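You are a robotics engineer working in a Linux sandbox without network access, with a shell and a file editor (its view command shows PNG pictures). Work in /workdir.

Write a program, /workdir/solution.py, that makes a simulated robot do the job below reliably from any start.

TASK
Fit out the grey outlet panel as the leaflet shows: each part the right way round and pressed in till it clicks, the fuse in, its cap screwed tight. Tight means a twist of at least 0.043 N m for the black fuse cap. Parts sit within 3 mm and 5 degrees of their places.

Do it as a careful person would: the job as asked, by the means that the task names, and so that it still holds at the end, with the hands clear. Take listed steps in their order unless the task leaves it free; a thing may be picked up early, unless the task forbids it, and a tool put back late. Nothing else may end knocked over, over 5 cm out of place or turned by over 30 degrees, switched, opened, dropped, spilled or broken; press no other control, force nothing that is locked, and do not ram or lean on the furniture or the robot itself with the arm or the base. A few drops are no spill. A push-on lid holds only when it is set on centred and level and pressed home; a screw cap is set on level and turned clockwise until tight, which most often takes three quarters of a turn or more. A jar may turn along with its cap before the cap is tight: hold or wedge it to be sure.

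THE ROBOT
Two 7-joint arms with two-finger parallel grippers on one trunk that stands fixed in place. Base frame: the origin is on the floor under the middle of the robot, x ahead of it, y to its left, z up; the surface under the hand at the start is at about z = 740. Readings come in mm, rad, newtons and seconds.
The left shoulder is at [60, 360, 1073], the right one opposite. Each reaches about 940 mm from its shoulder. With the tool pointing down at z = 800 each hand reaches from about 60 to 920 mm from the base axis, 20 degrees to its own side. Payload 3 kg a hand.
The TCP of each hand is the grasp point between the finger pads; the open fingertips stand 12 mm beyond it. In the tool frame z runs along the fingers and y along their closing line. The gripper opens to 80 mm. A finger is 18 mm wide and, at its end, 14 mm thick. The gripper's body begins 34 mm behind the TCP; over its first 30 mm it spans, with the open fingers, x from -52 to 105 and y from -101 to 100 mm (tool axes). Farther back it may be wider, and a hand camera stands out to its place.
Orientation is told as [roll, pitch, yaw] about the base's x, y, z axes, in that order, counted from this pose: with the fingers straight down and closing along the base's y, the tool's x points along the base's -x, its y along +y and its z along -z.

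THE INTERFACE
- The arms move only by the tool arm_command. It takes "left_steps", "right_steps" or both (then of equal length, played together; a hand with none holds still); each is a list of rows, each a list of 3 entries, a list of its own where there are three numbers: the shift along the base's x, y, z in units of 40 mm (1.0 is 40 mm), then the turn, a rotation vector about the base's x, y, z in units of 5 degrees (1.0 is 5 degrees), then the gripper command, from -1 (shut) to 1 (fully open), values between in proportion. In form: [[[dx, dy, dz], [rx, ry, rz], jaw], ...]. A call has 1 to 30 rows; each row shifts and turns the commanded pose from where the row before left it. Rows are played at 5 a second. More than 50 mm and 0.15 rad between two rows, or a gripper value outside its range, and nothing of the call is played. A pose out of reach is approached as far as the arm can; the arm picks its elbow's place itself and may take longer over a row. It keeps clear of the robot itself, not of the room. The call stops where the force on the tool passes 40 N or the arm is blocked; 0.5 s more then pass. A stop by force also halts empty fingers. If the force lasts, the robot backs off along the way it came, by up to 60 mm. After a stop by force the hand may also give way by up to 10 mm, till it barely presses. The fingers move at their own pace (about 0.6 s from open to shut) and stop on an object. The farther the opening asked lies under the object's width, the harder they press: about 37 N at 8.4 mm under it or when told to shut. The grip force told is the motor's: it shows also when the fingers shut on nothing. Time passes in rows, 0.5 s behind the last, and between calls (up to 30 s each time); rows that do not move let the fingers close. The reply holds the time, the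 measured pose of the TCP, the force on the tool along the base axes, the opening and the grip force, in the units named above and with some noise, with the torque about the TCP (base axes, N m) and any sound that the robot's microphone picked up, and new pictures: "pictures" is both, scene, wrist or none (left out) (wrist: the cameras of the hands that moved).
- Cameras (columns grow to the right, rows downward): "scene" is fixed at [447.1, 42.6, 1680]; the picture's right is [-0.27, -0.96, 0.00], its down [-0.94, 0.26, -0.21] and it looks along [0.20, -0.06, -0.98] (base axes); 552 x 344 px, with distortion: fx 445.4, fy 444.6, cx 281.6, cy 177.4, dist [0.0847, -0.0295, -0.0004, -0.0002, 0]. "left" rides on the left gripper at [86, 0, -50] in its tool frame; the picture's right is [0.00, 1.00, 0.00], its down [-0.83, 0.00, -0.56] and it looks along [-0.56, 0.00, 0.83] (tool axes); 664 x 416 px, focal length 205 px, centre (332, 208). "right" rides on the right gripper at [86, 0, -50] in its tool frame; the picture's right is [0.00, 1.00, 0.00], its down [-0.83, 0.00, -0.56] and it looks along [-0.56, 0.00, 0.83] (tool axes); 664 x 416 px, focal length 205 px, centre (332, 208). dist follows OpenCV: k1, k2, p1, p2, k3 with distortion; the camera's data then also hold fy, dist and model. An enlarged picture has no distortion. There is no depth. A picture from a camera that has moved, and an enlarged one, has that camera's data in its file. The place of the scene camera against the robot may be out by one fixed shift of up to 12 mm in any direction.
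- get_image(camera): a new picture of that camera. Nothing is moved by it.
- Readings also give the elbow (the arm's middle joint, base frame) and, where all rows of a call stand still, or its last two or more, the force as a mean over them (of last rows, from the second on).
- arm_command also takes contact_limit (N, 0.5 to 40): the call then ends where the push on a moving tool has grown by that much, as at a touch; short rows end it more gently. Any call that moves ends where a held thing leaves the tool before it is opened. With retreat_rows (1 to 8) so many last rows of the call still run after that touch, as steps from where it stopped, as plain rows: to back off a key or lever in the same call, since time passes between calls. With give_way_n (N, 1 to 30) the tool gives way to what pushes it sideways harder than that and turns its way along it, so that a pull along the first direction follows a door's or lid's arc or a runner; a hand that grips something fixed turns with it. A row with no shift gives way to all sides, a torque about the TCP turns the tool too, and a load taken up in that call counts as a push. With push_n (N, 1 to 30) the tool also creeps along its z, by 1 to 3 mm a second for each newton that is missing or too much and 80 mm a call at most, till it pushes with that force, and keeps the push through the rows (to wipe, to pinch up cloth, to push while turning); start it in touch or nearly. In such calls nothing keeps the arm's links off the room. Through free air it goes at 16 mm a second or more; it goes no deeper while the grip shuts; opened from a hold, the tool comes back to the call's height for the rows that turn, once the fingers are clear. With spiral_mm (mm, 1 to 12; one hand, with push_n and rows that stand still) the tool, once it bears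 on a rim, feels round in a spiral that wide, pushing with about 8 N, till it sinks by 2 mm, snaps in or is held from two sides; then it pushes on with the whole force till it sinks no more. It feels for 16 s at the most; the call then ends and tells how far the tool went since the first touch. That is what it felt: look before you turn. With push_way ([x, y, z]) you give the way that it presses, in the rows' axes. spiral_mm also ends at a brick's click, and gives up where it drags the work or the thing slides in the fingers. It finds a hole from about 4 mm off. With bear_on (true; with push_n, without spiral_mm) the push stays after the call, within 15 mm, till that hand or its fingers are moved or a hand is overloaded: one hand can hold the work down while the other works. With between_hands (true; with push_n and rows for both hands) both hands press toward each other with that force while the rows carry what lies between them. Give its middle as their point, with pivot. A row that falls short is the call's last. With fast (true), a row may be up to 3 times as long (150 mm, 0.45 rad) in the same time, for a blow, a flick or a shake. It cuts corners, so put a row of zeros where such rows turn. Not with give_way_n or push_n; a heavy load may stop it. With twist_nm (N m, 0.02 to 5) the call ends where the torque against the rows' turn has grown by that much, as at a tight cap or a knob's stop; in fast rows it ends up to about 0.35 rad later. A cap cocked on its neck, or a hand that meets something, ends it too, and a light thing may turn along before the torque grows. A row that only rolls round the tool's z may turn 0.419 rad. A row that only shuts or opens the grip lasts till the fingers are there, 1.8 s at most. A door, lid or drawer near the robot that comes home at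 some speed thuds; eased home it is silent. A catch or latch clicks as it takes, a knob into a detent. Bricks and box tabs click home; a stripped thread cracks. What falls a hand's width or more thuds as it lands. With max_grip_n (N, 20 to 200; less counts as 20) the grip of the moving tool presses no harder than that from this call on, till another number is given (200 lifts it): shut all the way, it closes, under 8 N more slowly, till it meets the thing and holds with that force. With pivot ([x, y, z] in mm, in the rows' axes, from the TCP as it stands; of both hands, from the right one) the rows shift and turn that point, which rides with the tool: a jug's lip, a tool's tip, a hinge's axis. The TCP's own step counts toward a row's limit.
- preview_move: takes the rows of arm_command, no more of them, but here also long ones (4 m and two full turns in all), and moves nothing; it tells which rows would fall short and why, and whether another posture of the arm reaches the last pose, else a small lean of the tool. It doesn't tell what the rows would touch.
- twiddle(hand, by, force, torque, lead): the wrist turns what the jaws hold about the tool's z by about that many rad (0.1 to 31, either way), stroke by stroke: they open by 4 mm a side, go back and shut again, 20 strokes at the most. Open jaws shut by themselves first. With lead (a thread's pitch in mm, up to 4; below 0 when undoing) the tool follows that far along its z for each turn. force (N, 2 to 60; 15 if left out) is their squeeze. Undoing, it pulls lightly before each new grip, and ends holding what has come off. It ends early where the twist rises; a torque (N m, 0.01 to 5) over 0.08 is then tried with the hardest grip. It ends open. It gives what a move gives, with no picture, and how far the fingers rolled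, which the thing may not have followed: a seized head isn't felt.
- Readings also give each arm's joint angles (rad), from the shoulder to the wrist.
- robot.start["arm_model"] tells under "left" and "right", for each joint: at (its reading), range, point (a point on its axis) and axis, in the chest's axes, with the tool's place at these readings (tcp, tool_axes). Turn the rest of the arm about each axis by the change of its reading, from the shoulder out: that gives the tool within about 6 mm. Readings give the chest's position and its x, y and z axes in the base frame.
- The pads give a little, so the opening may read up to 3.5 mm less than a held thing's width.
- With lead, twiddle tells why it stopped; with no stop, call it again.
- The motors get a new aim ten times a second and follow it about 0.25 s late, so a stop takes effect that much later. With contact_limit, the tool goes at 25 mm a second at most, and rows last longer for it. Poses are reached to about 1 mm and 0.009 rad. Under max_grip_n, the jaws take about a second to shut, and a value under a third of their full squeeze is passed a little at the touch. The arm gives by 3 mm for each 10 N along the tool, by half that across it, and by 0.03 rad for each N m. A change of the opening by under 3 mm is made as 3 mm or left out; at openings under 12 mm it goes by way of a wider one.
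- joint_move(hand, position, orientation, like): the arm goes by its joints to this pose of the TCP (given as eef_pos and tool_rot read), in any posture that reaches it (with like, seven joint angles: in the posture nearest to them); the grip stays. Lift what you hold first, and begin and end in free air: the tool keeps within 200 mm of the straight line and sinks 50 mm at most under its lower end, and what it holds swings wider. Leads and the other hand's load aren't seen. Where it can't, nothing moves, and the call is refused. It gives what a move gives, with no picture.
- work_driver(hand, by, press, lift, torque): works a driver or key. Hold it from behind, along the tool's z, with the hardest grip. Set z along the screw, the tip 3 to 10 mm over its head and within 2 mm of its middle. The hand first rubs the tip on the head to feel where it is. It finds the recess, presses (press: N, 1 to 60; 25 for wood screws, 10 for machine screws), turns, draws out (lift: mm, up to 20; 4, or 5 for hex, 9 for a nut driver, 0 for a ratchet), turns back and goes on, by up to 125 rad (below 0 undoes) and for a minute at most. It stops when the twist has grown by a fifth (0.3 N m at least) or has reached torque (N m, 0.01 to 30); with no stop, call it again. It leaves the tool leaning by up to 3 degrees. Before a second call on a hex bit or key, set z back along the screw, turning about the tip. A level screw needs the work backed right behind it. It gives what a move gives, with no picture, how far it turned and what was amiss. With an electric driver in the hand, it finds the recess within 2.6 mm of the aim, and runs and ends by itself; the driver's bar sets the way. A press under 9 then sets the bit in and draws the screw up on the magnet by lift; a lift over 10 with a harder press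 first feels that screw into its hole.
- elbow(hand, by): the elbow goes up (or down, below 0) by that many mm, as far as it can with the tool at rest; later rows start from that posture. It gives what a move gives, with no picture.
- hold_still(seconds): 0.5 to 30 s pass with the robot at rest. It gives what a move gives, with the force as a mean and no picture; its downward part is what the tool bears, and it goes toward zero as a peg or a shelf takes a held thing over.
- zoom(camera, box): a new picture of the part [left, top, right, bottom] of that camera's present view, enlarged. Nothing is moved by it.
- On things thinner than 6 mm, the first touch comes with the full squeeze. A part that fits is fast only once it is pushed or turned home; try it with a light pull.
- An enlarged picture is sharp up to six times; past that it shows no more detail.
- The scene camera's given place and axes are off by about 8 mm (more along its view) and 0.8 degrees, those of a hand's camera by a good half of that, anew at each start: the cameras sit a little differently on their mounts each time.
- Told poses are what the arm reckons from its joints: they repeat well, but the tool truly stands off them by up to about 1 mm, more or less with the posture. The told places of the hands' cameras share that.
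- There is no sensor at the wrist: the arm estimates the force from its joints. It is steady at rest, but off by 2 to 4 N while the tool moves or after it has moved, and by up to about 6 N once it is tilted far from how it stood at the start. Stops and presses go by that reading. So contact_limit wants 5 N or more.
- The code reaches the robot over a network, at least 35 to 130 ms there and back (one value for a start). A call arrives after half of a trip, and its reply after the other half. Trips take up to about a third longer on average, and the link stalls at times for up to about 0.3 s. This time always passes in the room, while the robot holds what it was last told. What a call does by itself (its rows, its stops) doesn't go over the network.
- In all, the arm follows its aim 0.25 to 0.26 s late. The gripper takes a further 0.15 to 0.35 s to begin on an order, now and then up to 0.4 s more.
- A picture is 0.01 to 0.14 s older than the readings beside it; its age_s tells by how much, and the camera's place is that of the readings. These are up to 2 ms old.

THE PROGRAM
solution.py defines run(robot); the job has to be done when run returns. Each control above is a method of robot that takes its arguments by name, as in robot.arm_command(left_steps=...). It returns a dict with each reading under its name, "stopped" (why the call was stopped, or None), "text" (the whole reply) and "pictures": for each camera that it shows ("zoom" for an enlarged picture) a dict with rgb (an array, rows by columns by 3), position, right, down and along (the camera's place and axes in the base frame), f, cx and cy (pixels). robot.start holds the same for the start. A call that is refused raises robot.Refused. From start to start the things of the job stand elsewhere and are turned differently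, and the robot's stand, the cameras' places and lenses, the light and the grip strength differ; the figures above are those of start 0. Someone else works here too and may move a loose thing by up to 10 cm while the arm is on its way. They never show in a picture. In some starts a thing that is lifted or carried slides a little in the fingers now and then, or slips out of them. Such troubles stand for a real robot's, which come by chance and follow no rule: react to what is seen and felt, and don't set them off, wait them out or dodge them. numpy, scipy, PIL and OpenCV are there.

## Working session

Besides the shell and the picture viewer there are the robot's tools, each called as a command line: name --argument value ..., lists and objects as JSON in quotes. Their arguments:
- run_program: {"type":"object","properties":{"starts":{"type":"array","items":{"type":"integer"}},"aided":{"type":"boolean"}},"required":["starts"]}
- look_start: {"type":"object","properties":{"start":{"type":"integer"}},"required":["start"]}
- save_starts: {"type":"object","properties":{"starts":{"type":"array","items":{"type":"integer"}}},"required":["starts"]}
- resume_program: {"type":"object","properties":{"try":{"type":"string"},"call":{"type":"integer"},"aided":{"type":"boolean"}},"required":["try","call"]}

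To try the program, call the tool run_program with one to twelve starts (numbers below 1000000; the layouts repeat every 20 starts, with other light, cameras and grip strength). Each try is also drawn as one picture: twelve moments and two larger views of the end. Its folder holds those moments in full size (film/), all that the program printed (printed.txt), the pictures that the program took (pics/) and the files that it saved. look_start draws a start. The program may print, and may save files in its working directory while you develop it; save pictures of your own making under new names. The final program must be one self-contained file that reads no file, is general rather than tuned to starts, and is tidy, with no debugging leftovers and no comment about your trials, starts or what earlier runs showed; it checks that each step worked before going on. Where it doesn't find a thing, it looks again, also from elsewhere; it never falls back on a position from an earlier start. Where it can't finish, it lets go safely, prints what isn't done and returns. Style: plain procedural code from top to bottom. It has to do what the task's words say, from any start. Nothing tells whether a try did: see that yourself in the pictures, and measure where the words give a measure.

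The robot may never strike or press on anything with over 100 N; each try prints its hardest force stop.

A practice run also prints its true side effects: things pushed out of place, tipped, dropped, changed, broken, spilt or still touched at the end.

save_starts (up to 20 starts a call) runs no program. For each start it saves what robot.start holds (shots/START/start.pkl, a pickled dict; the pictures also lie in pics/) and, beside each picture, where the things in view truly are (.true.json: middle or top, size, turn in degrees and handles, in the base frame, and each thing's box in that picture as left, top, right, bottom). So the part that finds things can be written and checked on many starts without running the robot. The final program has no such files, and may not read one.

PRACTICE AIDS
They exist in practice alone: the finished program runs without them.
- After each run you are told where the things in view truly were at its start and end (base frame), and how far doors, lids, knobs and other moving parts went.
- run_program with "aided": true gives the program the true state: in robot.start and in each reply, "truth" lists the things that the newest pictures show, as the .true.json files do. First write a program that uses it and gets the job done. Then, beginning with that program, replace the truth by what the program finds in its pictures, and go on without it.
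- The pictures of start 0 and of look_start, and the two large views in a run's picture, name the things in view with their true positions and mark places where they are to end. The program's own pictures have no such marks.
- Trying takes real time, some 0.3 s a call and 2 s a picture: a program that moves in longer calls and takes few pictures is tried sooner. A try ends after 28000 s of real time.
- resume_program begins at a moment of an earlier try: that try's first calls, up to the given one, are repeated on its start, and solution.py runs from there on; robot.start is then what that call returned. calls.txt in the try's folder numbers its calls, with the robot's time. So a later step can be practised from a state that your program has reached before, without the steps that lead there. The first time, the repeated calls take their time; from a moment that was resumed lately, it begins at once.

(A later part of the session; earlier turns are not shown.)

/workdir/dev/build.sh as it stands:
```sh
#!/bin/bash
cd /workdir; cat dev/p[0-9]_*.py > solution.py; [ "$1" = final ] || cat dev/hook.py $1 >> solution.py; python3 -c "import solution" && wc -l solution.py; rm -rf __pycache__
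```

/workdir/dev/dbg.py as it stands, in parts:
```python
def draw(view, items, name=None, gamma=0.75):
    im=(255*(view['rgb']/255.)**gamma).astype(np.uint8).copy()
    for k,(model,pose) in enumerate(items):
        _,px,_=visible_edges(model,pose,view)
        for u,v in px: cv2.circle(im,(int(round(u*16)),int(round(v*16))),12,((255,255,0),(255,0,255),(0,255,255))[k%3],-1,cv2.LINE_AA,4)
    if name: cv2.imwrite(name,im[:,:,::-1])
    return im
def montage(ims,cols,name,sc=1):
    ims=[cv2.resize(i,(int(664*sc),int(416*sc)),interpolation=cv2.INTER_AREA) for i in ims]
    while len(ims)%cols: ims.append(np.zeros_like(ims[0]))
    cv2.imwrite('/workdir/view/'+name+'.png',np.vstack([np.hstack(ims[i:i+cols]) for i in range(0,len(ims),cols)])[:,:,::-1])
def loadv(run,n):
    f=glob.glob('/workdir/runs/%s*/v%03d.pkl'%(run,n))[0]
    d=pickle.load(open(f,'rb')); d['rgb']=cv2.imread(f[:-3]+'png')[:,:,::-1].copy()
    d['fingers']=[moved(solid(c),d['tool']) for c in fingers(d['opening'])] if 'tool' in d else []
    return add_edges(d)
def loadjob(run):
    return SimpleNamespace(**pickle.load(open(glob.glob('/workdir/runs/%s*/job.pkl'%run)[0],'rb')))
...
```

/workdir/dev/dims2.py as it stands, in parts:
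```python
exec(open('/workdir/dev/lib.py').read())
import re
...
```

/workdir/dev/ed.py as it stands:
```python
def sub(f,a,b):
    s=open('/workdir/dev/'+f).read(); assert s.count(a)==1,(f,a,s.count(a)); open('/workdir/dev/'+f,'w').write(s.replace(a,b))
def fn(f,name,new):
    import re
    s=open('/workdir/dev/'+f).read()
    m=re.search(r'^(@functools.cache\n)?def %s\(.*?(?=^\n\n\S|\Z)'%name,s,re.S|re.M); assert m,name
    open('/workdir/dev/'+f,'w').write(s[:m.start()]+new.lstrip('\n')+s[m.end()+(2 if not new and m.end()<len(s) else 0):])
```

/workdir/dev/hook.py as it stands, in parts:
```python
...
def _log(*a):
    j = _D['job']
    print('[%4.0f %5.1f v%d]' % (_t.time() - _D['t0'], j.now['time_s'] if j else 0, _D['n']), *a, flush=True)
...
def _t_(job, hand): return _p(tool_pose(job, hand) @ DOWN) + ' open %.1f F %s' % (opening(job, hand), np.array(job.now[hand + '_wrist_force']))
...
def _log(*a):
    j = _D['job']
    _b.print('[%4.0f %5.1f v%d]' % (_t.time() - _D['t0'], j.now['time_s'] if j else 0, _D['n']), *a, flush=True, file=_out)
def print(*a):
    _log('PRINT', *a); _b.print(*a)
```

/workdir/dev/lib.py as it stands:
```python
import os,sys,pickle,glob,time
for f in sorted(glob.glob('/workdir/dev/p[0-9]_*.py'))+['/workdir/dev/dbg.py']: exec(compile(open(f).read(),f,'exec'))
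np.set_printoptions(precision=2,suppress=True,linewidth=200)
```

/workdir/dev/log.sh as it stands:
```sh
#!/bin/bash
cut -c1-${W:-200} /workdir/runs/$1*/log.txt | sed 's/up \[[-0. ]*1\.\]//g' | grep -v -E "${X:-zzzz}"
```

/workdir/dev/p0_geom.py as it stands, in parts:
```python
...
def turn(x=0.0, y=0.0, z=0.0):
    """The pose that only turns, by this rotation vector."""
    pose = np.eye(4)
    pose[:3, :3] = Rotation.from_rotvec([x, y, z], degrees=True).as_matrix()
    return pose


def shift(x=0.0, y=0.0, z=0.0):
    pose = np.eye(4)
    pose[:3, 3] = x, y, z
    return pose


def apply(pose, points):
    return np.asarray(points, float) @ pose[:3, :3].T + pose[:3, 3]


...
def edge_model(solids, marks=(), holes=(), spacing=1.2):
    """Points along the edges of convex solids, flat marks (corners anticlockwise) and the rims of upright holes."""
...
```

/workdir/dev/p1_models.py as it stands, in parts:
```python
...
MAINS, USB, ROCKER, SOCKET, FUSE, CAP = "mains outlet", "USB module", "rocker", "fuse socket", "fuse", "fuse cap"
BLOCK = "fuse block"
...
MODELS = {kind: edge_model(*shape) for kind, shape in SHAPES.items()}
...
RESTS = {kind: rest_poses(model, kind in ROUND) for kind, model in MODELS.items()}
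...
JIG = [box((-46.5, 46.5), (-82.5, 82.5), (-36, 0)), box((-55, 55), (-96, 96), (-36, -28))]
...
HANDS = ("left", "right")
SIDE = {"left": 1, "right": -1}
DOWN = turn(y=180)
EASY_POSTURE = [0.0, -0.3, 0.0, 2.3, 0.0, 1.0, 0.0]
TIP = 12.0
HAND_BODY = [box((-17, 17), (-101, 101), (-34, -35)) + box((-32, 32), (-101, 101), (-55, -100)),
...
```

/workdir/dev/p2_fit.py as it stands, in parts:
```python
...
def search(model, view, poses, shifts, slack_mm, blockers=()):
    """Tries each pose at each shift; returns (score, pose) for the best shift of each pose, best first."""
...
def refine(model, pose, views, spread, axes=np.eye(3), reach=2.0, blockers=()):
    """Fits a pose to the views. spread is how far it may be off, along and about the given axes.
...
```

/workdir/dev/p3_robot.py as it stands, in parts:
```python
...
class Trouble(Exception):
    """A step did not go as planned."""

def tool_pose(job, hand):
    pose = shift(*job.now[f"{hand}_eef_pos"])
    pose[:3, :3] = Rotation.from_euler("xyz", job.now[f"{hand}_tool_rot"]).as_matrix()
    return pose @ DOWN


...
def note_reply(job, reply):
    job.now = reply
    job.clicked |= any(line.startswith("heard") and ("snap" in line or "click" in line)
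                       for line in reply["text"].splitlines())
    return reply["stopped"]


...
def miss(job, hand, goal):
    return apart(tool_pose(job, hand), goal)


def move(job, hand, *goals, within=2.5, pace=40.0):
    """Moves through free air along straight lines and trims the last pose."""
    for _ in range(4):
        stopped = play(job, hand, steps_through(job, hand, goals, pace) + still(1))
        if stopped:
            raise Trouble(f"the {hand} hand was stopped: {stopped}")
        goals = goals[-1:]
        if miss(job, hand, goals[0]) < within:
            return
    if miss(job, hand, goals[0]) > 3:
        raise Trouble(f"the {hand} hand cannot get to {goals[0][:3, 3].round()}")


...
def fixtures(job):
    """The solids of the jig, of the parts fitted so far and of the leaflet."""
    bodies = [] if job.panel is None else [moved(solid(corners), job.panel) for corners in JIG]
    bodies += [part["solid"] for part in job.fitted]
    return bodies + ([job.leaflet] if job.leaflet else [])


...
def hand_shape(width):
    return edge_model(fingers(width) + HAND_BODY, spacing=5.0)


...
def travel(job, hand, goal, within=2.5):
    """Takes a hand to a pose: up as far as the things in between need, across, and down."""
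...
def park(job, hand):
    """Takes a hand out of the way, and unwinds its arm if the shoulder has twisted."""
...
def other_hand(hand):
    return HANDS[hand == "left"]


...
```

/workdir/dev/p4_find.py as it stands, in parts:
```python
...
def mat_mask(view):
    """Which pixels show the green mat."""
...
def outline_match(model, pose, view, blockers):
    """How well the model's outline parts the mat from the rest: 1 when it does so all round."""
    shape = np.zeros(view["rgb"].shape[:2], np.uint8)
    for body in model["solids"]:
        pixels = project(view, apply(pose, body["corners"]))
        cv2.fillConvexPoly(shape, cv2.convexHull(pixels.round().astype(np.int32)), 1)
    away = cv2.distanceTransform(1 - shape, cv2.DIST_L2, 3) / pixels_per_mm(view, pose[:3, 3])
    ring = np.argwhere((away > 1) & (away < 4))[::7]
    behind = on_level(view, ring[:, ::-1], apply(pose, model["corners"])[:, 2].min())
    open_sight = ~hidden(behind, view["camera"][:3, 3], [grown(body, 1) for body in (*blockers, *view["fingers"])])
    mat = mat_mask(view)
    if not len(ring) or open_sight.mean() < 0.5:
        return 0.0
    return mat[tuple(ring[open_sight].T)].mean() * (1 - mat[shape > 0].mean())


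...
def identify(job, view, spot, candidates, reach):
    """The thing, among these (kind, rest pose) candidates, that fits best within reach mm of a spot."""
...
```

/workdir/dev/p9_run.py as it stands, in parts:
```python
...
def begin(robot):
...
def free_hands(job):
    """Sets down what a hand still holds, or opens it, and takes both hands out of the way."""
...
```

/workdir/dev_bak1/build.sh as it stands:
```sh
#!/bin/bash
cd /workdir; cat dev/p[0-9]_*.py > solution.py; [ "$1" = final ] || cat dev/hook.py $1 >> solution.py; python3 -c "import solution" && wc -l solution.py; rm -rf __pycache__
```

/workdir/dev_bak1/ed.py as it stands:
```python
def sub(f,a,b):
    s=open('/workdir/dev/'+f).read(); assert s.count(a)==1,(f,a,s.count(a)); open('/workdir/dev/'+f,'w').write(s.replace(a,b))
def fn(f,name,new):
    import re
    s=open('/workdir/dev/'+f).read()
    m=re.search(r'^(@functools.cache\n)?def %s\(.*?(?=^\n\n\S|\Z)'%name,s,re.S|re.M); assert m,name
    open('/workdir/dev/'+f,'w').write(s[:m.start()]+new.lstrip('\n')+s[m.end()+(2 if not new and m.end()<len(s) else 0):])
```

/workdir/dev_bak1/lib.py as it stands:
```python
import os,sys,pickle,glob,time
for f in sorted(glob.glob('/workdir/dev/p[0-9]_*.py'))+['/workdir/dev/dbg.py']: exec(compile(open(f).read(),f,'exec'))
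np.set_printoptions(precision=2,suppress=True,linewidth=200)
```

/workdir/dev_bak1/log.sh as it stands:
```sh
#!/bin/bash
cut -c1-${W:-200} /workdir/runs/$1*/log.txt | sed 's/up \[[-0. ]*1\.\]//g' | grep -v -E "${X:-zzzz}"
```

```bash
cd /workdir; X='grip |again|closed|push|panel 0|reply|creep|inserted' W=260 dev/log.sh 020_start11; grep unwound runs/020_start12/log.txt
```

```text
[  13  20.3 v5] panel (632.7 -71.2 776.0 yaw 0.3 )
[  32  46.3 v12] cal left [-1.37 -0.64  4.55] [ 0.09  0.42 -0.4 ] panel (630.9 -69.8 776.5 yaw 0.2 )
[  54  76.1 v19] cal right [ 1.28  0.02 -5.58] [-0.07  0.1   0.22] panel (630.1 -69.3 776.1 yaw 0.1 )
[  55  76.1 v19] leaflet [[839.0, -284.0, 740.0], [1032.0, -294.0, 1005.0], [1032.0, -294.0, 740.0], [861.0, 136.0, 740.0], [1054.0, 126.0, 1005.0], [1054.0, 126.0, 740.0]]
[  63  89.4 v20] identify [672. 215. 740.] 7 9 0.96 mains outlet (670.8 214.6 760.6 yaw 3.9 )
[  68  92.8 v21] identify [599. 129. 740.] 7 9 0.90 mains outlet (598.3 130.0 760.7 yaw -98.6 )
[  71  96.2 v22] identify [673. 120. 740.] 6 9 0.80 USB module (672.1 120.3 760.5 yaw -52.5 )
[  78 105.2 v23] identify [541. -58. 740.] 5 9 0.33 rocker (538.2 -55.4 759.7 yaw 155.6 )
[  85 105.2 v23] identify [541. -58. 740.] 29 14 0.33 rocker (538.2 -55.4 759.7 yaw 155.6 )
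[  91 115.8 v24] identify [ 562. -200.  740.] 5 9 0.83 fuse cap (561.0 -198.1 740.3 yaw -1.3 )
[  94 118.8 v25] identify [ 604. -282.  740.] 4 9 0.93 fuse socket (610.7 -276.7 749.6 yaw -24.6 up [0.95 0.29 0.11])
[  99 121.8 v26] identify [ 678. -292.  740.] 11 9 0.98 fuse block (675.3 -289.3 740.0 yaw 0.1 up [-0.01  0.    1.  ])
[  99 121.8 v26] fuse 0.96 (675.6 -311.4 744.0 yaw 0.1 up [-0.02  0.01  1.  ])
[  99 121.8 v26] STEP 0 mains outlet call 60
[ 104 130.5 v26] unwound right [-0.82, -0.805, 0.625, 2.779, 0.487, 1.112, -0.588] [0.234, -0.726, -0.419, 2.794, -0.318, 1.051, 0.077]
[ 104 130.5 v27] grasp mains outlet left fit (598.3 129.9 771.2 yaw -98.6 ) open 61 gap 8.4 reach 125
[ 143 170.9 v33] height mains outlet -0.15 0.99
[ 143 170.9 v33] STEP 1 mains outlet call 91
[ 146 175.8 v34] grasp mains outlet left fit (670.8 214.6 771.1 yaw 3.9 ) open 61 gap 23.3 reach 93
[ 179 210.6 v40] height mains outlet -0.04 0.91
[ 179 210.6 v40] STEP 2 USB module call 119
[ 182 215.6 v41] grasp USB module left fit (672.1 120.3 770.0 yaw -142.5 ) open 43 gap 33.0 reach 79
[ 217 253.6 v47] height USB module 0.01 0.98
[ 217 253.6 v47] STEP 3 rocker call 148
[ 220 258.4 v48] PRINT The rocker: no loose rocker was found
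[ 224 262.4 v50] height rocker None 0.37
[ 237 282.7 v54] leaflet [[839.0, -286.0, 740.0], [1032.0, -296.0, 1005.0], [1032.0, -296.0, 740.0], [861.0, 134.0, 740.0], [1054.0, 124.0, 1005.0], [1054.0, 124.0, 740.0]]
[ 243 287.2 v55] identify [541. -58. 740.] 7 9 0.45 rocker (538.3 -55.1 759.4 yaw 155.6 up [-0.   -0.01  1.  ])
[ 251 287.2 v55] identify [541. -58. 740.] 29 14 0.45 rocker (538.3 -55.1 759.4 yaw 155.6 up [-0.   -0.01  1.  ])
[ 259 300.5 v56] changed []
[ 280 306.4 v58] locate [540.7  -57.97 743.14] rocker 0.83 (537.8 -55.4 760.5 yaw 155.5 )
[ 280 306.4 v58] grasp rocker right fit (537.8 -55.4 769.5 yaw 155.5 ) open 39 gap 14.8 reach 77
[ 334 368.6 v64] height rocker -0.17 0.89
[ 334 368.6 v64] STEP 4 fuse socket call 201
[ 336 373.3 v65] grasp fuse socket right pass (594.5 -281.6 754.1 yaw 16.8 ) open 29 gap 25.9 reach 118
[ 383 418.6 v69] unwound right [-2.475, 0.941, 2.332, 2.756, -0.668, 1.232, 0.367] [0.234, -0.726, -0.421, 2.794, -0.316, 1.049, 0.068]
[ 392 426.9 v70] TROUBLE in move the left hand cannot get to [ 610. -118.  839.] ['(581.4 -86.8 842.3 yaw -17.0 up [-0.14  0.04  0.99]) open 9.8 F [-0.7 -1.   2.6]', '(379.8 -420.1 1030.4 yaw 0.2 ) open 20.7 F [ 0.5  0.9 -2. ]']
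[ 392 426.9 v70] PRINT The fuse socket: the left hand cannot get to [ 610. -118.  839.]
[ 406 438.0 v70] put down (480.0 120.0 766.0 yaw 174.2 )
[ 409 444.7 v70] unwound left [1.087, -1.45, -1.037, 2.695, -1.037, 1.679, 0.705] [0.234, -0.723, -0.415, 2.791, -0.316, 1.054, 0.075]
[ 413 448.7 v72] height fuse socket None 0.16
[ 426 469.4 v76] leaflet [[839.0, -288.0, 740.0], [1032.0, -298.0, 1005.0], [1032.0, -298.0, 740.0], [861.0, 132.0, 740.0], [1054.0, 122.0, 1005.0], [1054.0, 122.0, 740.0]]
[ 432 477.1 v77] identify [481. 118. 740.] 3 9 0.88 fuse socket (480.7 119.4 766.4 yaw 2.0 )
[ 432 477.1 v77] grasp fuse socket left fit (480.7 119.4 782.4 yaw -133.0 ) open 34 gap 40.3 reach 97
[ 436 482.8 v78] PRINT The fuse socket: the fuse socket is no longer where it was seen
[ 444 492.8 v80] height fuse socket None 0.17
[ 457 512.6 v84] leaflet [[839.0, -286.0, 740.0], [1032.0, -296.0, 1005.0], [1032.0, -296.0, 740.0], [861.0, 134.0, 740.0], [1054.0, 124.0, 1005.0], [1054.0, 124.0, 740.0]]
[ 462 520.2 v85] identify [554. 124. 740.] 3 9 0.96 fuse socket (547.0 126.4 749.3 yaw 120.3 up [-0.96  0.24  0.1 ])
[ 462 520.2 v85] grasp fuse socket right pass (563.4 122.2 754.1 yaw 165.8 ) open 29 gap 22.5 reach 78
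[ 557 594.6 v94] height fuse socket -0.07 0.94
[ 557 594.6 v94] STEP 5 fuse call 323
[ 562 604.6 v94] unwound left [2.262, 0.838, -2.466, 2.775, 0.539, 1.14, -0.628] [0.236, -0.728, -0.424, 2.794, -0.316, 1.051, 0.075]
[ 563 604.6 v95] grasp fuse right fit (675.2 -311.3 778.0 yaw 0.1 ) open 21 gap 9.8 reach 106
[ 566 608.1 v96] fuse 0.92 (675.2 -311.3 744.0 yaw 0.1 )
[ 588 631.2 v101] height fuse -0.5 1.00
[ 588 631.2 v101] STEP 6 fuse cap call 347
[ 591 635.5 v102] grasp fuse cap right fit (561.0 -198.1 760.3 yaw 13.7 ) open 33 gap 11.1 reach 106
[ 764 769.1 v108] height fuse cap -0.41 0.91
[ 766 774.7 v108] PRINT The panel is fitted out.
[ 275 318.2 v54] unwound left [-2.447, 0.972, 2.311, 2.758, -0.702, 1.246, 0.401] [0.236, -0.723, -0.419, 2.791, -0.318, 1.054, 0.075]
[ 388 429.9 v71] unwound right [0.833, -1.107, -0.929, 2.737, -0.822, 1.368, 0.504] [0.234, -0.726, -0.419, 2.793, -0.316, 1.051, 0.075]
```

```bash
cd /workdir; cat > /tmp/t2.py <<'E'
exec(open('/workdir/dev/lib.py').read())
job=loadjob('020_start11')
ims=[]
for n in (23,55):
    v=loadv('020_start11',n)
    pose=shift(538.2,-55.4,759.7)@turn(z=155.6)
    pose,s=refine(MODELS[ROCKER],pose,[v],(2,2,.7,.3,.3,4),blockers=fixtures(job))
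    print(s,outline_match(MODELS[ROCKER],pose,v,fixtures(job)))
    ims+=[draw(v,[(MODELS[ROCKER],pose),(edge_model(JIG),job.panel)]),np.dstack([mat_mask(v)*255]*3).astype(np.uint8)]
ims+=[loadv('020_start11',48)['rgb'],loadv('020_start11',102)['rgb']]
montage(ims,2,'m',0.8)
E
python3 /tmp/t2.py
```

```text
0.7840332388877869 0.42407633001120093
0.7597923874855042 0.5815965617276105
```

View /workdir/view/m.png

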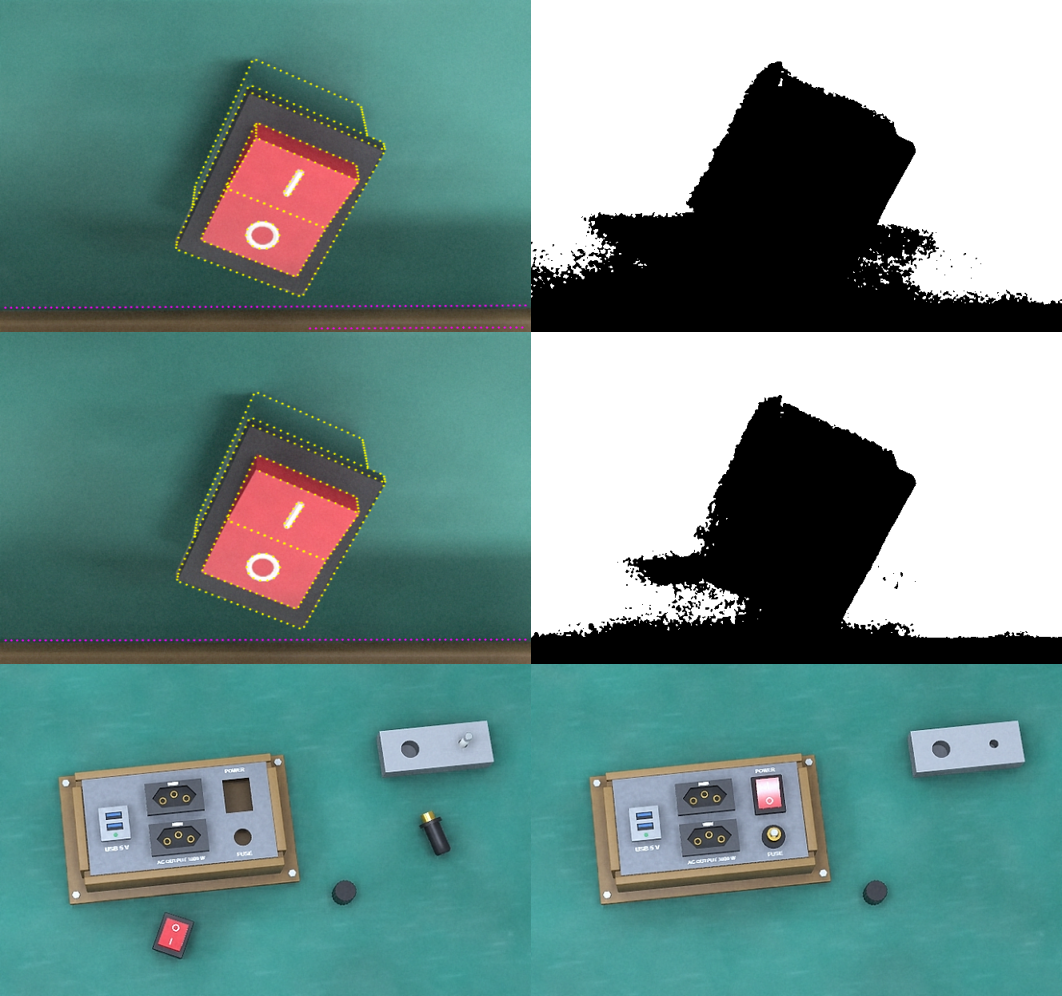

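```bash
cd /workdir; cat > /tmp/e3.py <<'E'
exec(open('/workdir/dev/ed.py').read())
fn('p4_find.py','mat_mask','''
def mat_mask(view, shade=0.48):
    """Which pixels show the green mat, down to this share of its brightness."""
    key = ("mat", shade)
    if key not in view:
        red, green = view["smooth"][..., 0], view["smooth"][..., 1]
        tint = (green - red) / (green + red + 20)
        view[key] = ((green - red > shade * np.percentile(green - red, 92))
                     & (tint > max(0.1, 1.25 * shade * np.percentile(tint, 92))))
    return view[key]
''')
sub('p4_find.py','''    mat = mat_mask(view)
    if not len(ring) or open_sight.mean() < 0.5:
        return 0.0
    return mat[tuple(ring[open_sight].T)].mean() * (1 - mat[shape > 0].mean())
''','''    if not len(ring) or open_sight.mean() < 0.4:
        return 0.0
    return mat_mask(view, 0.3)[tuple(ring[open_sight].T)].mean() * (1 - mat_mask(view)[shape > 0].mean())
''')
E
python3 /tmp/e3.py
cat > /tmp/t3.py <<'E'
exec(open('/workdir/dev/lib.py').read())
import re
for run in sys.argv[1:]:
    job=loadjob(run); job.fitted=[]; job.loose=[]
    seen=set()
    for l in open('/workdir/runs/%s/log.txt'%run):
        m=re.search(r'v(\d+)\] identify \[ *([-\d.]+) +([-\d.]+) +([\d.]+)\] \d+ \d+ ([\d.]+) (.*?) \(',l)
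        if not m or m.group(1) in seen: continue
        seen.add(m.group(1)); v=loadv(run,int(m.group(1))); spot=[float(m.group(i)) for i in (2,3,4)]
        res=[]
        for kind in MODELS:
            for i,rest in enumerate(RESTS[kind]):
                if kind==BLOCK and rest[2,2]<0.9: continue
                f=identify(job,v,spot,[(kind,rest)],9); res.append((round(f['score'],2),kind[-6:],round(rest[2,2],1)))
        res.sort(reverse=True)
        print(run,m.group(1),m.group(5),m.group(6),'|',*['%.2f %s %.1f;'%r for r in res[:3]],flush=True)
E
(python3 /tmp/t3.py 020_start11 017_start10 017_start1 > /tmp/o1 & python3 /tmp/t3.py 020_start12 017_start5 017_start7 > /tmp/o2; wait); cat /tmp/o1 /tmp/o2
```

```text
020_start11 20 0.96 mains outlet | 0.96 outlet 1.0; 0.37 outlet -1.0; 0.33 outlet 0.1;
020_start11 21 0.90 mains outlet | 0.90 outlet 1.0; 0.34 outlet 0.1; 0.34 outlet 0.1;
020_start11 22 0.80 USB module | 0.83 module 1.0; 0.30 module -1.0; 0.28 rocker -1.0;
020_start11 23 0.33 rocker | 0.73 rocker 1.0; 0.51 rocker 0.1; 0.46 rocker 0.1;
020_start11 24 0.83 fuse cap | 0.87 se cap 1.0; 0.68 se cap -1.0; 0.39 se cap 0.0;
020_start11 25 0.93 fuse socket | 0.94 socket 0.1; 0.20 socket -1.0; 0.18 fuse -1.0;
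020_start11 26 0.98 fuse block | 0.98  block 1.0; 0.11 se cap 0.0; 0.10 rocker -0.6;
020_start11 55 0.45 rocker | 0.72 rocker 1.0; 0.49 rocker 0.1; 0.44 rocker 0.1;
020_start11 77 0.88 fuse socket | 0.88 socket 1.0; 0.29 se cap 1.0; 0.27 se cap -1.0;
020_start11 85 0.96 fuse socket | 0.96 socket 0.1; 0.24 se cap -1.0; 0.22 se cap 1.0;
017_start10 20 0.84 mains outlet | 0.84 outlet 1.0; 0.44 outlet -1.0; 0.30 outlet 0.1;
017_start10 21 0.92 mains outlet | 0.93 outlet 1.0; 0.36 outlet 0.1; 0.36 outlet 0.1;
017_start10 22 0.79 USB module | 0.89 module 1.0; 0.41 rocker 0.1; 0.41 module -1.0;
017_start10 23 0.64 rocker | 0.72 rocker 1.0; 0.47 rocker -1.0; 0.46 module 1.0;
017_start10 24 0.91 fuse block | 0.97  block 1.0; 0.11 rocker -0.6; 0.10 outlet 0.1;
017_start10 25 0.84 fuse cap | 0.84 se cap 1.0; 0.66 se cap -1.0; 0.46 se cap 0.0;
017_start10 26 0.73 fuse socket | 0.83 socket 0.1; 0.21 se cap 1.0; 0.20 se cap -1.0;
017_start10 27 0.13 fuse | 0.17 fuse 0.0; 0.15 fuse 1.0; 0.15 fuse -1.0;
017_start10 28 0.15 fuse | 0.16 fuse 0.0; 0.14 fuse 1.0; 0.14 fuse -1.0;
017_start10 34 0.82 mains outlet | 0.82 outlet 1.0; 0.36 outlet 0.1; 0.36 outlet 0.1;
017_start1 20 0.91 mains outlet | 0.00 socket 1.0; 0.00 socket 0.1; 0.00 socket -1.0;
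017_start1 21 0.88 mains outlet | 0.00 socket 1.0; 0.00 socket 0.1; 0.00 socket -1.0;
017_start1 22 0.90 USB module | 0.00 socket 1.0; 0.00 socket 0.1; 0.00 socket -1.0;
017_start1 23 0.75 rocker | 0.00 socket 1.0; 0.00 socket 0.1; 0.00 socket -1.0;
017_start1 24 0.84 fuse block | 0.00 socket 1.0; 0.00 socket 0.1; 0.00 socket -1.0;
017_start1 25 0.70 fuse cap | 0.00 socket 1.0; 0.00 socket 0.1; 0.00 socket -1.0;
017_start1 26 0.70 fuse socket | 0.00 socket 1.0; 0.00 socket 0.1; 0.00 socket -1.0;
020_start12 20 0.89 mains outlet | 0.90 outlet 1.0; 0.33 outlet 0.1; 0.33 outlet 0.1;
020_start12 21 0.90 mains outlet | 0.90 outlet 1.0; 0.37 outlet 0.1; 0.37 outlet 0.1;
020_start12 22 0.90 USB module | 0.90 module 1.0; 0.35 module -1.0; 0.34 rocker -1.0;
020_start12 23 0.86 fuse socket | 0.91 socket 0.1; 0.28 se cap 0.0; 0.24 fuse 0.0;
020_start12 24 0.83 rocker | 0.84 rocker 1.0; 0.35 module -1.0; 0.34 rocker 0.1;
020_start12 25 0.67 fuse cap | 0.70 se cap 1.0; 0.55 se cap -1.0; 0.43 se cap 0.0;
020_start12 26 0.98 fuse block | 0.98  block 1.0; 0.11 se cap 0.0; 0.11 rocker -0.6;
017_start5 20 0.68 mains outlet | 0.93 outlet 1.0; 0.33 module 1.0; 0.31 outlet 0.1;
017_start5 21 0.88 mains outlet | 0.89 outlet 1.0; 0.38 outlet -1.0; 0.31 rocker -1.0;
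017_start5 22 0.92 USB module | 0.92 module 1.0; 0.33 rocker 1.0; 0.33 module -1.0;
017_start5 23 0.83 fuse cap | 0.84 se cap 1.0; 0.67 se cap -1.0; 0.38 se cap 0.0;
017_start5 24 0.98 fuse block | 0.98  block 1.0; 0.10 se cap 0.0; 0.10 rocker -0.6;
017_start5 25 0.68 rocker | 0.73 rocker 1.0; 0.41 rocker -1.0; 0.37 module 1.0;
017_start5 26 0.92 fuse socket | 0.93 socket 0.1; 0.25 se cap 1.0; 0.23 se cap 0.0;
017_start7 20 0.94 mains outlet | 0.94 outlet 1.0; 0.34 outlet 0.1; 0.34 outlet 0.1;
017_start7 21 0.96 mains outlet | 0.97 outlet 1.0; 0.46 outlet -1.0; 0.30 rocker -0.6;
017_start7 22 0.83 USB module | 0.86 module 1.0; 0.32 rocker -1.0; 0.31 rocker -0.6;
017_start7 23 0.84 fuse cap | 0.84 se cap 1.0; 0.66 se cap -1.0; 0.43 se cap 0.0;
017_start7 24 0.98 fuse block | 0.98  block 1.0; 0.12 rocker -0.6; 0.11 se cap 0.0;
017_start7 25 0.93 fuse socket | 0.95 socket 0.1; 0.21 se cap 0.0; 0.19 fuse 0.0;
017_start7 26 0.67 rocker | 0.73 rocker 1.0; 0.44 module 1.0; 0.37 module -1.0;
017_start7 38 0.92 mains outlet | 0.92 outlet 1.0; 0.38 outlet -1.0; 0.30 outlet 0.1;
```

```bash
cd /workdir; cat > dev/x_probe.py <<'E'

def run(robot):
    job = begin(robot); job.panel = shift(630,-70,776)
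    def show(tag, hand):
        _log(tag, hand, _t_(job, hand)[:60], job.now[hand+'_joint angles'], job.now[hand+'_elbow'])
    def lift(hand):
        note_reply(job, job.robot.elbow(hand=hand, by=300)); job.aims[hand] = tool_pose(job, hand); show('  elbow', hand)
    for tilt in (45, 90):
      for mode in (0, 1, 2):
        for giver in ('right',):
          try:
            taker, side = other_hand(giver), SIDE[giver]
            for h in HANDS: park(job, h)
            job.jaws[giver] = 12
            travel(job, giver, shift(600, 200*side, 850) @ DOWN)
            giving = turn(x=-side * tilt) @ turn(z=-side * 90) @ DOWN
            lowest = apply(giving, hand_shape(0)["corners"])[:, 2].min()
            giving = shift(460, 0, 740 + 80 - lowest) @ giving
            _log('--- tilt', tilt, 'mode', mode)
            travel(job, giver, giving); show('giving', giver)
            taking = shift(0, -side*32, 0) @ shift(*giving[:3, 3]) @ turn(x=side * tilt) @ turn(z=side * 90) @ DOWN
            if mode == 2: taking = taking @ turn(z=90)
            job.jaws[taker] = 30
            travel(job, taker, taking @ shift(z=-130), within=5); show('pre', taker)
            if mode: lift(taker)
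            move(job, taker, taking @ shift(z=-10)); show('taking', taker)
            move(job, giver, giving @ shift(z=-110)); park(job, giver); show('parked', giver)
            if mode: lift(taker)
            up = shift(*taking[:3, 3]) @ DOWN
            if mode:
                move(job, taker, up); show('straight', taker); lift(taker)
            travel(job, taker, shift(610, -118, 860) @ DOWN); show('panel', taker)
          except Trouble as e:
            for h in HANDS: show('fail', h)
            free_hands(job)
E
dev/build.sh dev/x_probe.py
```

```text
1532 solution.py
```

run_program --starts '[11]'

```text
start 11: the program ran to its end; ended at 229 s after 81 calls; force stops 0; side effects: none; picture: runs/021_start11/film.png
truly, at the start (base frame, mm): white cartridge fuse middle [675.0, -312.0, 760.0], turned 90.0 degrees; black mains outlet middle [597.0, 130.0, 752.0], turned 171.0 degrees; black mains outlet middle [670.0, 214.0, 752.0], turned -86.0 degrees; grey usb module middle [671.0, 120.0, 752.0], turned -143.0 degrees; red rocker middle [538.0, -56.0, 754.0], turned 65.0 degrees; black fuse socket middle [603.0, -279.0, 749.0], turned -163.0 degrees; black fuse cap middle [561.0, -198.0, 748.0], turned -52.0 degrees; grey outlet panel middle [630.0, -70.0, 775.0], turned -90.0 degrees
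truly, at the end (base frame, mm): white cartridge fuse middle [675.0, -312.0, 760.0], turned 90.0 degrees; black mains outlet middle [597.0, 130.0, 752.0], turned 171.0 degrees; black mains outlet middle [670.0, 214.0, 752.0], turned -86.0 degrees; grey usb module middle [671.0, 120.0, 752.0], turned -143.0 degrees; red rocker middle [538.0, -56.0, 754.0], turned 65.0 degrees; black fuse socket middle [603.0, -279.0, 749.0], turned -163.0 degrees; black fuse cap middle [561.0, -198.0, 748.0], turned -52.0 degrees; grey outlet panel middle [630.0, -70.0, 775.0], turned -90.0 degrees
```

```bash
cd /workdir; W=250 dev/log.sh 021 | cut -c17-
```

```text
--- tilt 45 mode 0
giving right (459.7 -0.6 867.4 yaw 90.0 up [ 0.   -0.71  0.71]) open 12.1 [-0.656, 0.909, 1.073, 2.468, -0.674, -0.014, -0.759] [321.0, -468.9, 1236.0]
pre left (460.0 122.6 960.0 yaw -90.3 up [0.   0.7  0.71]) open 30.0  [1.756, -0.621, -1.412, 2.677, 0.394, 0.335, -1.639] [171.8, 514.9, 1337.0]
taking left (459.5 39.6 875.8 yaw -89.7 up [0.   0.71 0.71]) open 30.0 F [2.382, -0.77, -1.859, 2.562, 0.436, 0.021, -1.693] [286.1, 465.1, 1284.1]
unwound right [-2.473, 0.949, 2.33, 2.759, -0.674, 1.232, 0.377] [0.234, -0.723, -0.419, 2.791, -0.314, 1.052, 0.068]
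parked right (380.0 -420.2 1030.1 yaw 0.2 ) open 12.1 F [ 1. [0.234, -0.723, -0.419, 2.791, -0.314, 1.052, 0.068] [-81.0, -427.9, 1360.1]
TROUBLE in move the left hand cannot get to [ 610. -118.  860.] ['(582.5 -88.0 862.7 yaw -16.4 up [-0.14  0.04  0.99]) open 30.0 F [-2.  -1.3  3.5]', '(380.0 -420.2 1030.2 yaw 0.2 ) open 12.1 F [ 0.6 -0.6 -1.8]']
fail left (582.5 -88.0 862.7 yaw -16.4 up [-0.14  0.04  0.99]) open 30 [2.859, -1.576, -1.59, 1.67, -1.712, 1.485, 1.107] [385.9, 369.0, 1070.1]
fail right (380.0 -420.2 1030.2 yaw 0.2 ) open 12.1 F [ 0. [0.234, -0.723, -0.419, 2.791, -0.314, 1.052, 0.068] [-81.0, -427.9, 1360.1]
unwound left [1.082, -1.45, -1.035, 2.697, -1.033, 1.679, 0.702] [0.237, -0.723, -0.422, 2.791, -0.314, 1.051, 0.072]
--- tilt 45 mode 1
giving right (460.8 0.4 869.3 yaw 89.7 up [-0.01 -0.71  0.71]) open 12.1  [-0.63, 0.846, 1.138, 2.51, -0.155, -0.049, -1.169] [314.1, -451.9, 1256.0]
pre left (458.7 125.0 961.8 yaw -89.7 up [-0.    0.71  0.71]) open 30 [1.765, -0.81, -1.517, 2.695, -0.126, 0.314, -1.26] [184.0, 565.9, 1294.0]
  elbow left (459.0 125.0 961.8 yaw -89.7 up [-0.    0.71  0.71]) open 30 [1.431, -0.227, -1.049, 2.606, 1.066, 0.613, -2.091] [127.1, 400.1, 1389.9]
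taking left (459.8 39.3 875.8 yaw -89.8 up [-0.    0.71  0.71]) open 30. [1.506, 0.36, -0.958, 2.431, 1.7, 0.888, -2.375] [137.0, 209.1, 1351.8]
unwound right [-2.459, 0.96, 2.314, 2.758, -0.688, 1.234, 0.386] [0.239, -0.721, -0.421, 2.789, -0.319, 1.056, 0.077]
parked right (380.0 -420.2 1029.8 yaw 0.1 up [0.01 0.   1.  ]) open 12.1  [0.239, -0.721, -0.421, 2.789, -0.319, 1.056, 0.077] [-79.9, -429.1, 1360.0]
  elbow left (459.6 39.2 876.0 yaw -90.2 up [0.   0.71 0.71]) open 30.0 F [1.342, 0.297, -0.787, 2.428, 1.658, 0.82, -2.386] [150.9, 228.9, 1357.9]
straight left (459.9 31.7 868.5 yaw 0.2 up [ 0.   -0.01  1.  ]) open 30.0  [1.859, 0.625, -1.15, 2.278, 0.85, 0.785, 0.115] [72.1, 135.1, 1309.1]
  elbow left (460.0 31.9 868.4 yaw 0.2 up [ 0.   -0.01  1.  ]) open 30.0  [1.337, 0.312, -0.625, 2.327, 0.321, 0.588, 0.466] [144.0, 214.9, 1352.9]
panel left (609.6 -118.1 860.0 yaw 0.2 up [-0.    0.01  1.  ]) open 30. [1.056, 0.862, -0.457, 1.407, 0.426, 0.965, 0.499] [232.9, 127.1, 1222.2]
--- tilt 45 mode 2
giving right (460.0 -0.1 869.9 yaw 90.1 up [ 0.   -0.71  0.7 ]) open 12.1 [-0.634, 0.841, 1.168, 2.512, -0.002, -0.04, -1.306] [312.1, -450.9, 1259.0]
pre left (459.8 124.4 961.2 yaw 179.8 up [0.   0.71 0.7 ]) open 30.0  [1.777, -1.285, -1.642, 2.609, -1.018, 0.579, -2.224] [203.1, 641.9, 1156.2]
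  elbow left (460.7 124.8 961.3 yaw 179.9 up [-0.    0.71  0.71]) open 30 [1.628, -0.349, -1.244, 2.62, 0.915, 0.511, -3.576] [143.0, 437.9, 1379.0]
taking left (459.6 39.0 875.9 yaw -180.0 up [0.   0.71 0.71]) open 30.0  [2.412, -0.726, -1.848, 2.534, 0.67, 0.052, -3.447] [281.9, 452.0, 1294.1]
unwound right [-2.463, 0.956, 2.325, 2.754, -0.681, 1.243, 0.389] [0.236, -0.723, -0.421, 2.791, -0.312, 1.052, 0.073]
parked right (380.1 -419.9 1030.2 yaw -0.1 ) open 12.1 F  [0.236, -0.723, -0.421, 2.791, -0.312, 1.052, 0.073] [-81.1, -428.1, 1360.0]
  elbow left (459.8 39.0 875.9 yaw 180.0 up [0.   0.71 0.71]) open 30.0 F [2.431, -0.7, -1.85, 2.519, 0.792, 0.072, -3.541] [279.0, 444.0, 1300.1]
straight left (459.9 32.6 869.8 yaw -0.1 ) open 30.0 F [-1 [2.454, -1.288, -1.66, 2.225, -1.391, 1.33, 1.501] [347.9, 490.0, 1153.9]
  elbow left (459.7 33.1 869.4 yaw 0.0 ) open 30.0 F [-1.2 - [2.838, -0.438, -2.185, 2.311, -0.599, 0.658, 1.101] [249.0, 349.1, 1339.1]
TROUBLE in move the left hand cannot get to [ 610. -118.  860.] ['(566.8 -73.9 863.3 yaw -0.0 up [-0.   -0.01  1.  ]) open 30.0 F [-0.8 -0.7  1.7]', '(380.2 -420.0 1030.3 yaw -0.1 ) open 12.1 F [ 2.   0.3 -3.1]']
fail left (566.8 -73.9 863.3 yaw -0.0 up [-0.   -0.01  1.  ]) open 30. [2.859, -1.545, -1.597, 1.641, -1.546, 1.548, 1.356] [386.0, 368.8, 1078.9]
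fail right (380.2 -420.0 1030.3 yaw -0.1 ) open 12.1 F  [0.234, -0.723, -0.419, 2.791, -0.312, 1.052, 0.073] [-80.9, -428.0, 1360.2]
unwound left [1.077, -1.438, -1.035, 2.697, -1.028, 1.667, 0.695] [0.236, -0.724, -0.421, 2.793, -0.316, 1.051, 0.072]
--- tilt 90 mode 0
giving right (458.8 -0.4 930.5 yaw -55.2 up [-0. -1. -0.]) open 12.1 F [  [0.82, 0.379, -0.428, 2.44, 2.019, 1.566, -2.754] [211.9, -247.0, 1339.0]
pre left (459.8 162.6 929.8 yaw 100.5 up [-0.  1. -0.]) open 30.0 F [ [0.093, 0.298, -0.119, 2.52, 1.564, 1.607, -2.817] [231.1, 354.1, 1351.2]
taking left (460.1 42.2 929.7 yaw 120.8 up [-0.  1. -0.]) open 30.0 F [- [0.241, 0.325, 0.049, 2.47, 1.838, 1.457, -2.81] [233.1, 313.0, 1346.1]
parked right (379.3 -419.5 1030.9 yaw 0.2 ) open 12.1 F [ [-0.737, -0.771, 0.545, 2.784, 0.421, 1.093, -0.534] [-36.9, -213.6, 1349.1]
panel left (608.4 -118.2 859.9 yaw -0.3 ) open 30.0 F [-0. [1.326, 1.044, -0.881, 1.375, 0.84, 1.114, 0.316] [194.0, 85.0, 1187.1]
unwound left [2.248, 0.846, -2.45, 2.772, 0.548, 1.148, -0.635] [0.237, -0.723, -0.422, 2.791, -0.318, 1.052, 0.079]
--- tilt 90 mode 1
giving right (459.4 -0.1 929.9 yaw 11.4 up [ 0. -1.  0.]) open 12.1 F [ 1 [-0.759, 1.627, 1.119, 1.998, -2.459, -0.464, 0.581] [339.0, -521.9, 1019.2]
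pre left (459.4 162.3 929.6 yaw 126.2 up [-0.  1. -0.]) open 30.0 F [ [0.023, 0.3, -0.049, 2.52, 1.555, 1.595, -2.824] [231.8, 360.0, 1351.1]
  elbow left (459.4 162.2 929.7 yaw 128.1 up [ 0.  1. -0.]) open 30.0 F [ [0.024, 0.298, -0.049, 2.522, 1.555, 1.595, -2.824] [231.8, 360.0, 1351.1]
taking left (460.2 41.8 930.3 yaw 121.9 up [-0.  1. -0.]) open 30.0 F [- [0.175, 0.33, 0.115, 2.466, 1.827, 1.445, -2.819] [235.1, 319.1, 1346.0]
TROUBLE in move the right hand cannot get to [ 460. -110.  930.] ['(460.2 41.9 930.3 yaw 121.9 up [-0.  1. -0.]) open 30.0 F [-6.2  0.2  1.8]', '(457.4 -106.4 930.1 yaw 102.7 up [-0.01 -1.    0.01]) open 12.1 F [ 0.7  2.9 -1.1]']
fail left (460.2 41.9 930.3 yaw 121.9 up [-0.  1. -0.]) open 30.0 F [- [0.175, 0.328, 0.115, 2.466, 1.829, 1.445, -2.819] [235.1, 319.1, 1346.0]
fail right (457.4 -106.4 930.1 yaw 102.7 up [-0.01 -1.    0.01]) open 1 [-1.035, 1.63, 1.169, 2.056, -2.855, -0.571, 0.951] [285.0, -591.2, 1022.0]
TROUBLE in move the right hand cannot get to [ 457. -166.  930.] ['(380.0 420.1 1030.7 yaw 0.1 ) open 30.0 F [-0.6 -0.2  1.8]', '(454.1 -127.6 931.3 yaw 93.4 up [-0.04 -1.    0.01]) open 12.1 F [ 2.3  3.2 -3.9]']
TROUBLE in move the right hand cannot get to [ 380. -420. 1030.] ['(380.1 420.0 1030.6 yaw 0.1 ) open 30.0 F [-0.9 -0.2  1.5]', '(405.5 -329.9 994.7 yaw 28.7 up [-0.43 -0.25  0.87]) open 12.1 F [ 0.5  0.9 -1.3]']
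fail left (380.1 420.0 1030.6 yaw 0.1 ) open 30.0 F [- [-0.717, -0.763, 0.529, 2.786, 0.403, 1.08, -0.515] [-39.0, 218.9, 1351.2]
fail right (405.5 -329.9 994.7 yaw 28.7 up [-0.43 -0.25  0.87]) open 12 [-2.864, 0.29, 2.677, 2.59, -2.67, -0.459, 2.054] [51.0, -401.0, 1397.0]
TROUBLE in move the right hand cannot get to [ 380. -420. 1030.] ['(380.0 419.9 1030.7 yaw 0.1 ) open 30.0 F [-0.7 -0.1  1.8]', '(405.6 -337.9 993.0 yaw 27.3 up [-0.41 -0.24  0.88]) open 12.1 F [-0.1 -0.4 -0.7]']
```

```bash
cd /workdir; cat > /tmp/e4.py <<'E'
exec(open('/workdir/dev/ed.py').read())
sub('p1_models.py','EASY_POSTURE = [0.0, -0.3, 0.0, 2.3, 0.0, 1.0, 0.0]\n','''# Joint angles, the same for both arms, that leave room to move: at rest, and with the tool turned to the other hand.
EASY_POSTURE = [0.0, -0.3, 0.0, 2.3, 0.0, 1.0, 0.0]
FACING_POSTURE = [0.8, 0.45, -0.2, 2.45, 1.9, 1.3, -2.5]
''')
sub('p3_robot.py','''def tool_pose(job, hand):''','''class OutOfReach(Trouble):
    """An arm cannot get to a pose from its present posture."""


def tool_pose(job, hand):''')
sub('p3_robot.py','raise Trouble(f"the {hand} hand cannot get to','raise OutOfReach(f"the {hand} hand cannot get to')
fn('p3_robot.py','park','''
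def swing(job, hand, goal, posture):
    """Takes a hand through free air to a pose by its joints, into a posture like this one; returns whether it could."""
    angles = Rotation.from_matrix((goal @ DOWN)[:3, :3]).as_euler("xyz")
    try:
        note_reply(job, job.robot.joint_move(hand=hand, position=goal[:3, 3].tolist(), orientation=angles.tolist(),
                                             like=posture))
    except job.robot.Refused:
        return False
    job.aims[hand] = tool_pose(job, hand)
    return miss(job, hand, goal) < 10


def park(job, hand):
    """Takes a hand out of the way, and unwinds its arm if it has twisted."""
    goal = shift(380, 420 * SIDE[hand], job.table + 290) @ DOWN

    def twisted():
        return np.abs(job.now[f"{hand}_joint angles"])[[0, 2, 4]].max() > 0.9

    if twisted() and tool_pose(job, hand)[2, 3] > job.table + 180 and swing(job, hand, goal, EASY_POSTURE):
        return
    if miss(job, hand, goal) > 10:
        with suppress(OutOfReach):
            travel(job, hand, goal, within=40)
    if twisted() and tool_pose(job, hand)[2, 3] > job.table + 180:
        swing(job, hand, goal, EASY_POSTURE)
''')
E
python3 /tmp/e4.py; cat > dev/x_probe.py <<'E'

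def run(robot):
    job = begin(robot); job.panel = shift(630,-70,776)
    def show(tag, hand):
        _log(tag, hand, _t_(job, hand)[:22], job.now[hand+'_joint angles'], job.now[hand+'_elbow'])
    for tilt, giver, x, y in ((42,'right',460,0),(48,'left',400,80),(45,'right',520,90),(90,'left',460,0),(90,'right',400,-80),(90,'right',520,80)):
          try:
            taker, side = other_hand(giver), SIDE[giver]
            for h in HANDS: park(job, h)
            job.jaws[giver] = 12
            travel(job, giver, shift(600, 200*side, 850) @ turn(z=50*side) @ DOWN)
            giving = turn(x=-side * tilt) @ turn(z=-side * 90) @ DOWN
            lowest = apply(giving, hand_shape(0)["corners"])[:, 2].min()
            giving = shift(x, y, 740 + 100 - lowest) @ giving
            _log('--- tilt', tilt, giver, x, y)
            travel(job, giver, shift(*giving[:3, 3]) @ turn(z=-side * 90) @ DOWN); show('there', giver)
            _log(swing(job, giver, giving, FACING_POSTURE)); show('giving', giver)
            taking = shift(0, -side*32, 0) @ shift(*giving[:3, 3]) @ turn(x=side * tilt) @ turn(z=side * 90) @ DOWN
            job.jaws[taker] = 30
            _log(swing(job, taker, taking @ shift(z=-130), FACING_POSTURE)); show('pre', taker)
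            move(job, taker, taking @ shift(z=-10)); show('taking', taker)
            move(job, giver, giving @ shift(z=-110)); show('back', giver); park(job, giver); show('parked', giver)
            travel(job, taker, shift(610, 118*side, 860) @ DOWN); show('panel', taker)
          except Trouble as e:
            for h in HANDS: show('fail', h)
            free_hands(job)
E
dev/build.sh dev/x_probe.py
```

```text
1545 solution.py
```

run_program --starts '[11]'

```text
start 11: the program ran to its end; ended at 208 s after 57 calls; force stops 0; side effects: none; picture: runs/022_start11/film.png
truly, at the start (base frame, mm): white cartridge fuse middle [675.0, -312.0, 760.0], turned 90.0 degrees; black mains outlet middle [597.0, 130.0, 752.0], turned 171.0 degrees; black mains outlet middle [670.0, 214.0, 752.0], turned -86.0 degrees; grey usb module middle [671.0, 120.0, 752.0], turned -143.0 degrees; red rocker middle [538.0, -56.0, 754.0], turned 65.0 degrees; black fuse socket middle [603.0, -279.0, 749.0], turned -163.0 degrees; black fuse cap middle [561.0, -198.0, 748.0], turned -52.0 degrees; grey outlet panel middle [630.0, -70.0, 775.0], turned -90.0 degrees
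truly, at the end (base frame, mm): white cartridge fuse middle [675.0, -312.0, 760.0], turned 90.0 degrees; black mains outlet middle [597.0, 130.0, 752.0], turned 171.0 degrees; black mains outlet middle [670.0, 214.0, 752.0], turned -86.0 degrees; grey usb module middle [671.0, 120.0, 752.0], turned -143.0 degrees; red rocker middle [538.0, -56.0, 754.0], turned 65.0 degrees; black fuse socket middle [603.0, -279.0, 749.0], turned -163.0 degrees; black fuse cap middle [561.0, -198.0, 748.0], turned -52.0 degrees; grey outlet panel middle [630.0, -70.0, 775.0], turned -90.0 degrees; leaflet middle [950.0, -82.0, 873.0], turned -93.0 degrees
```

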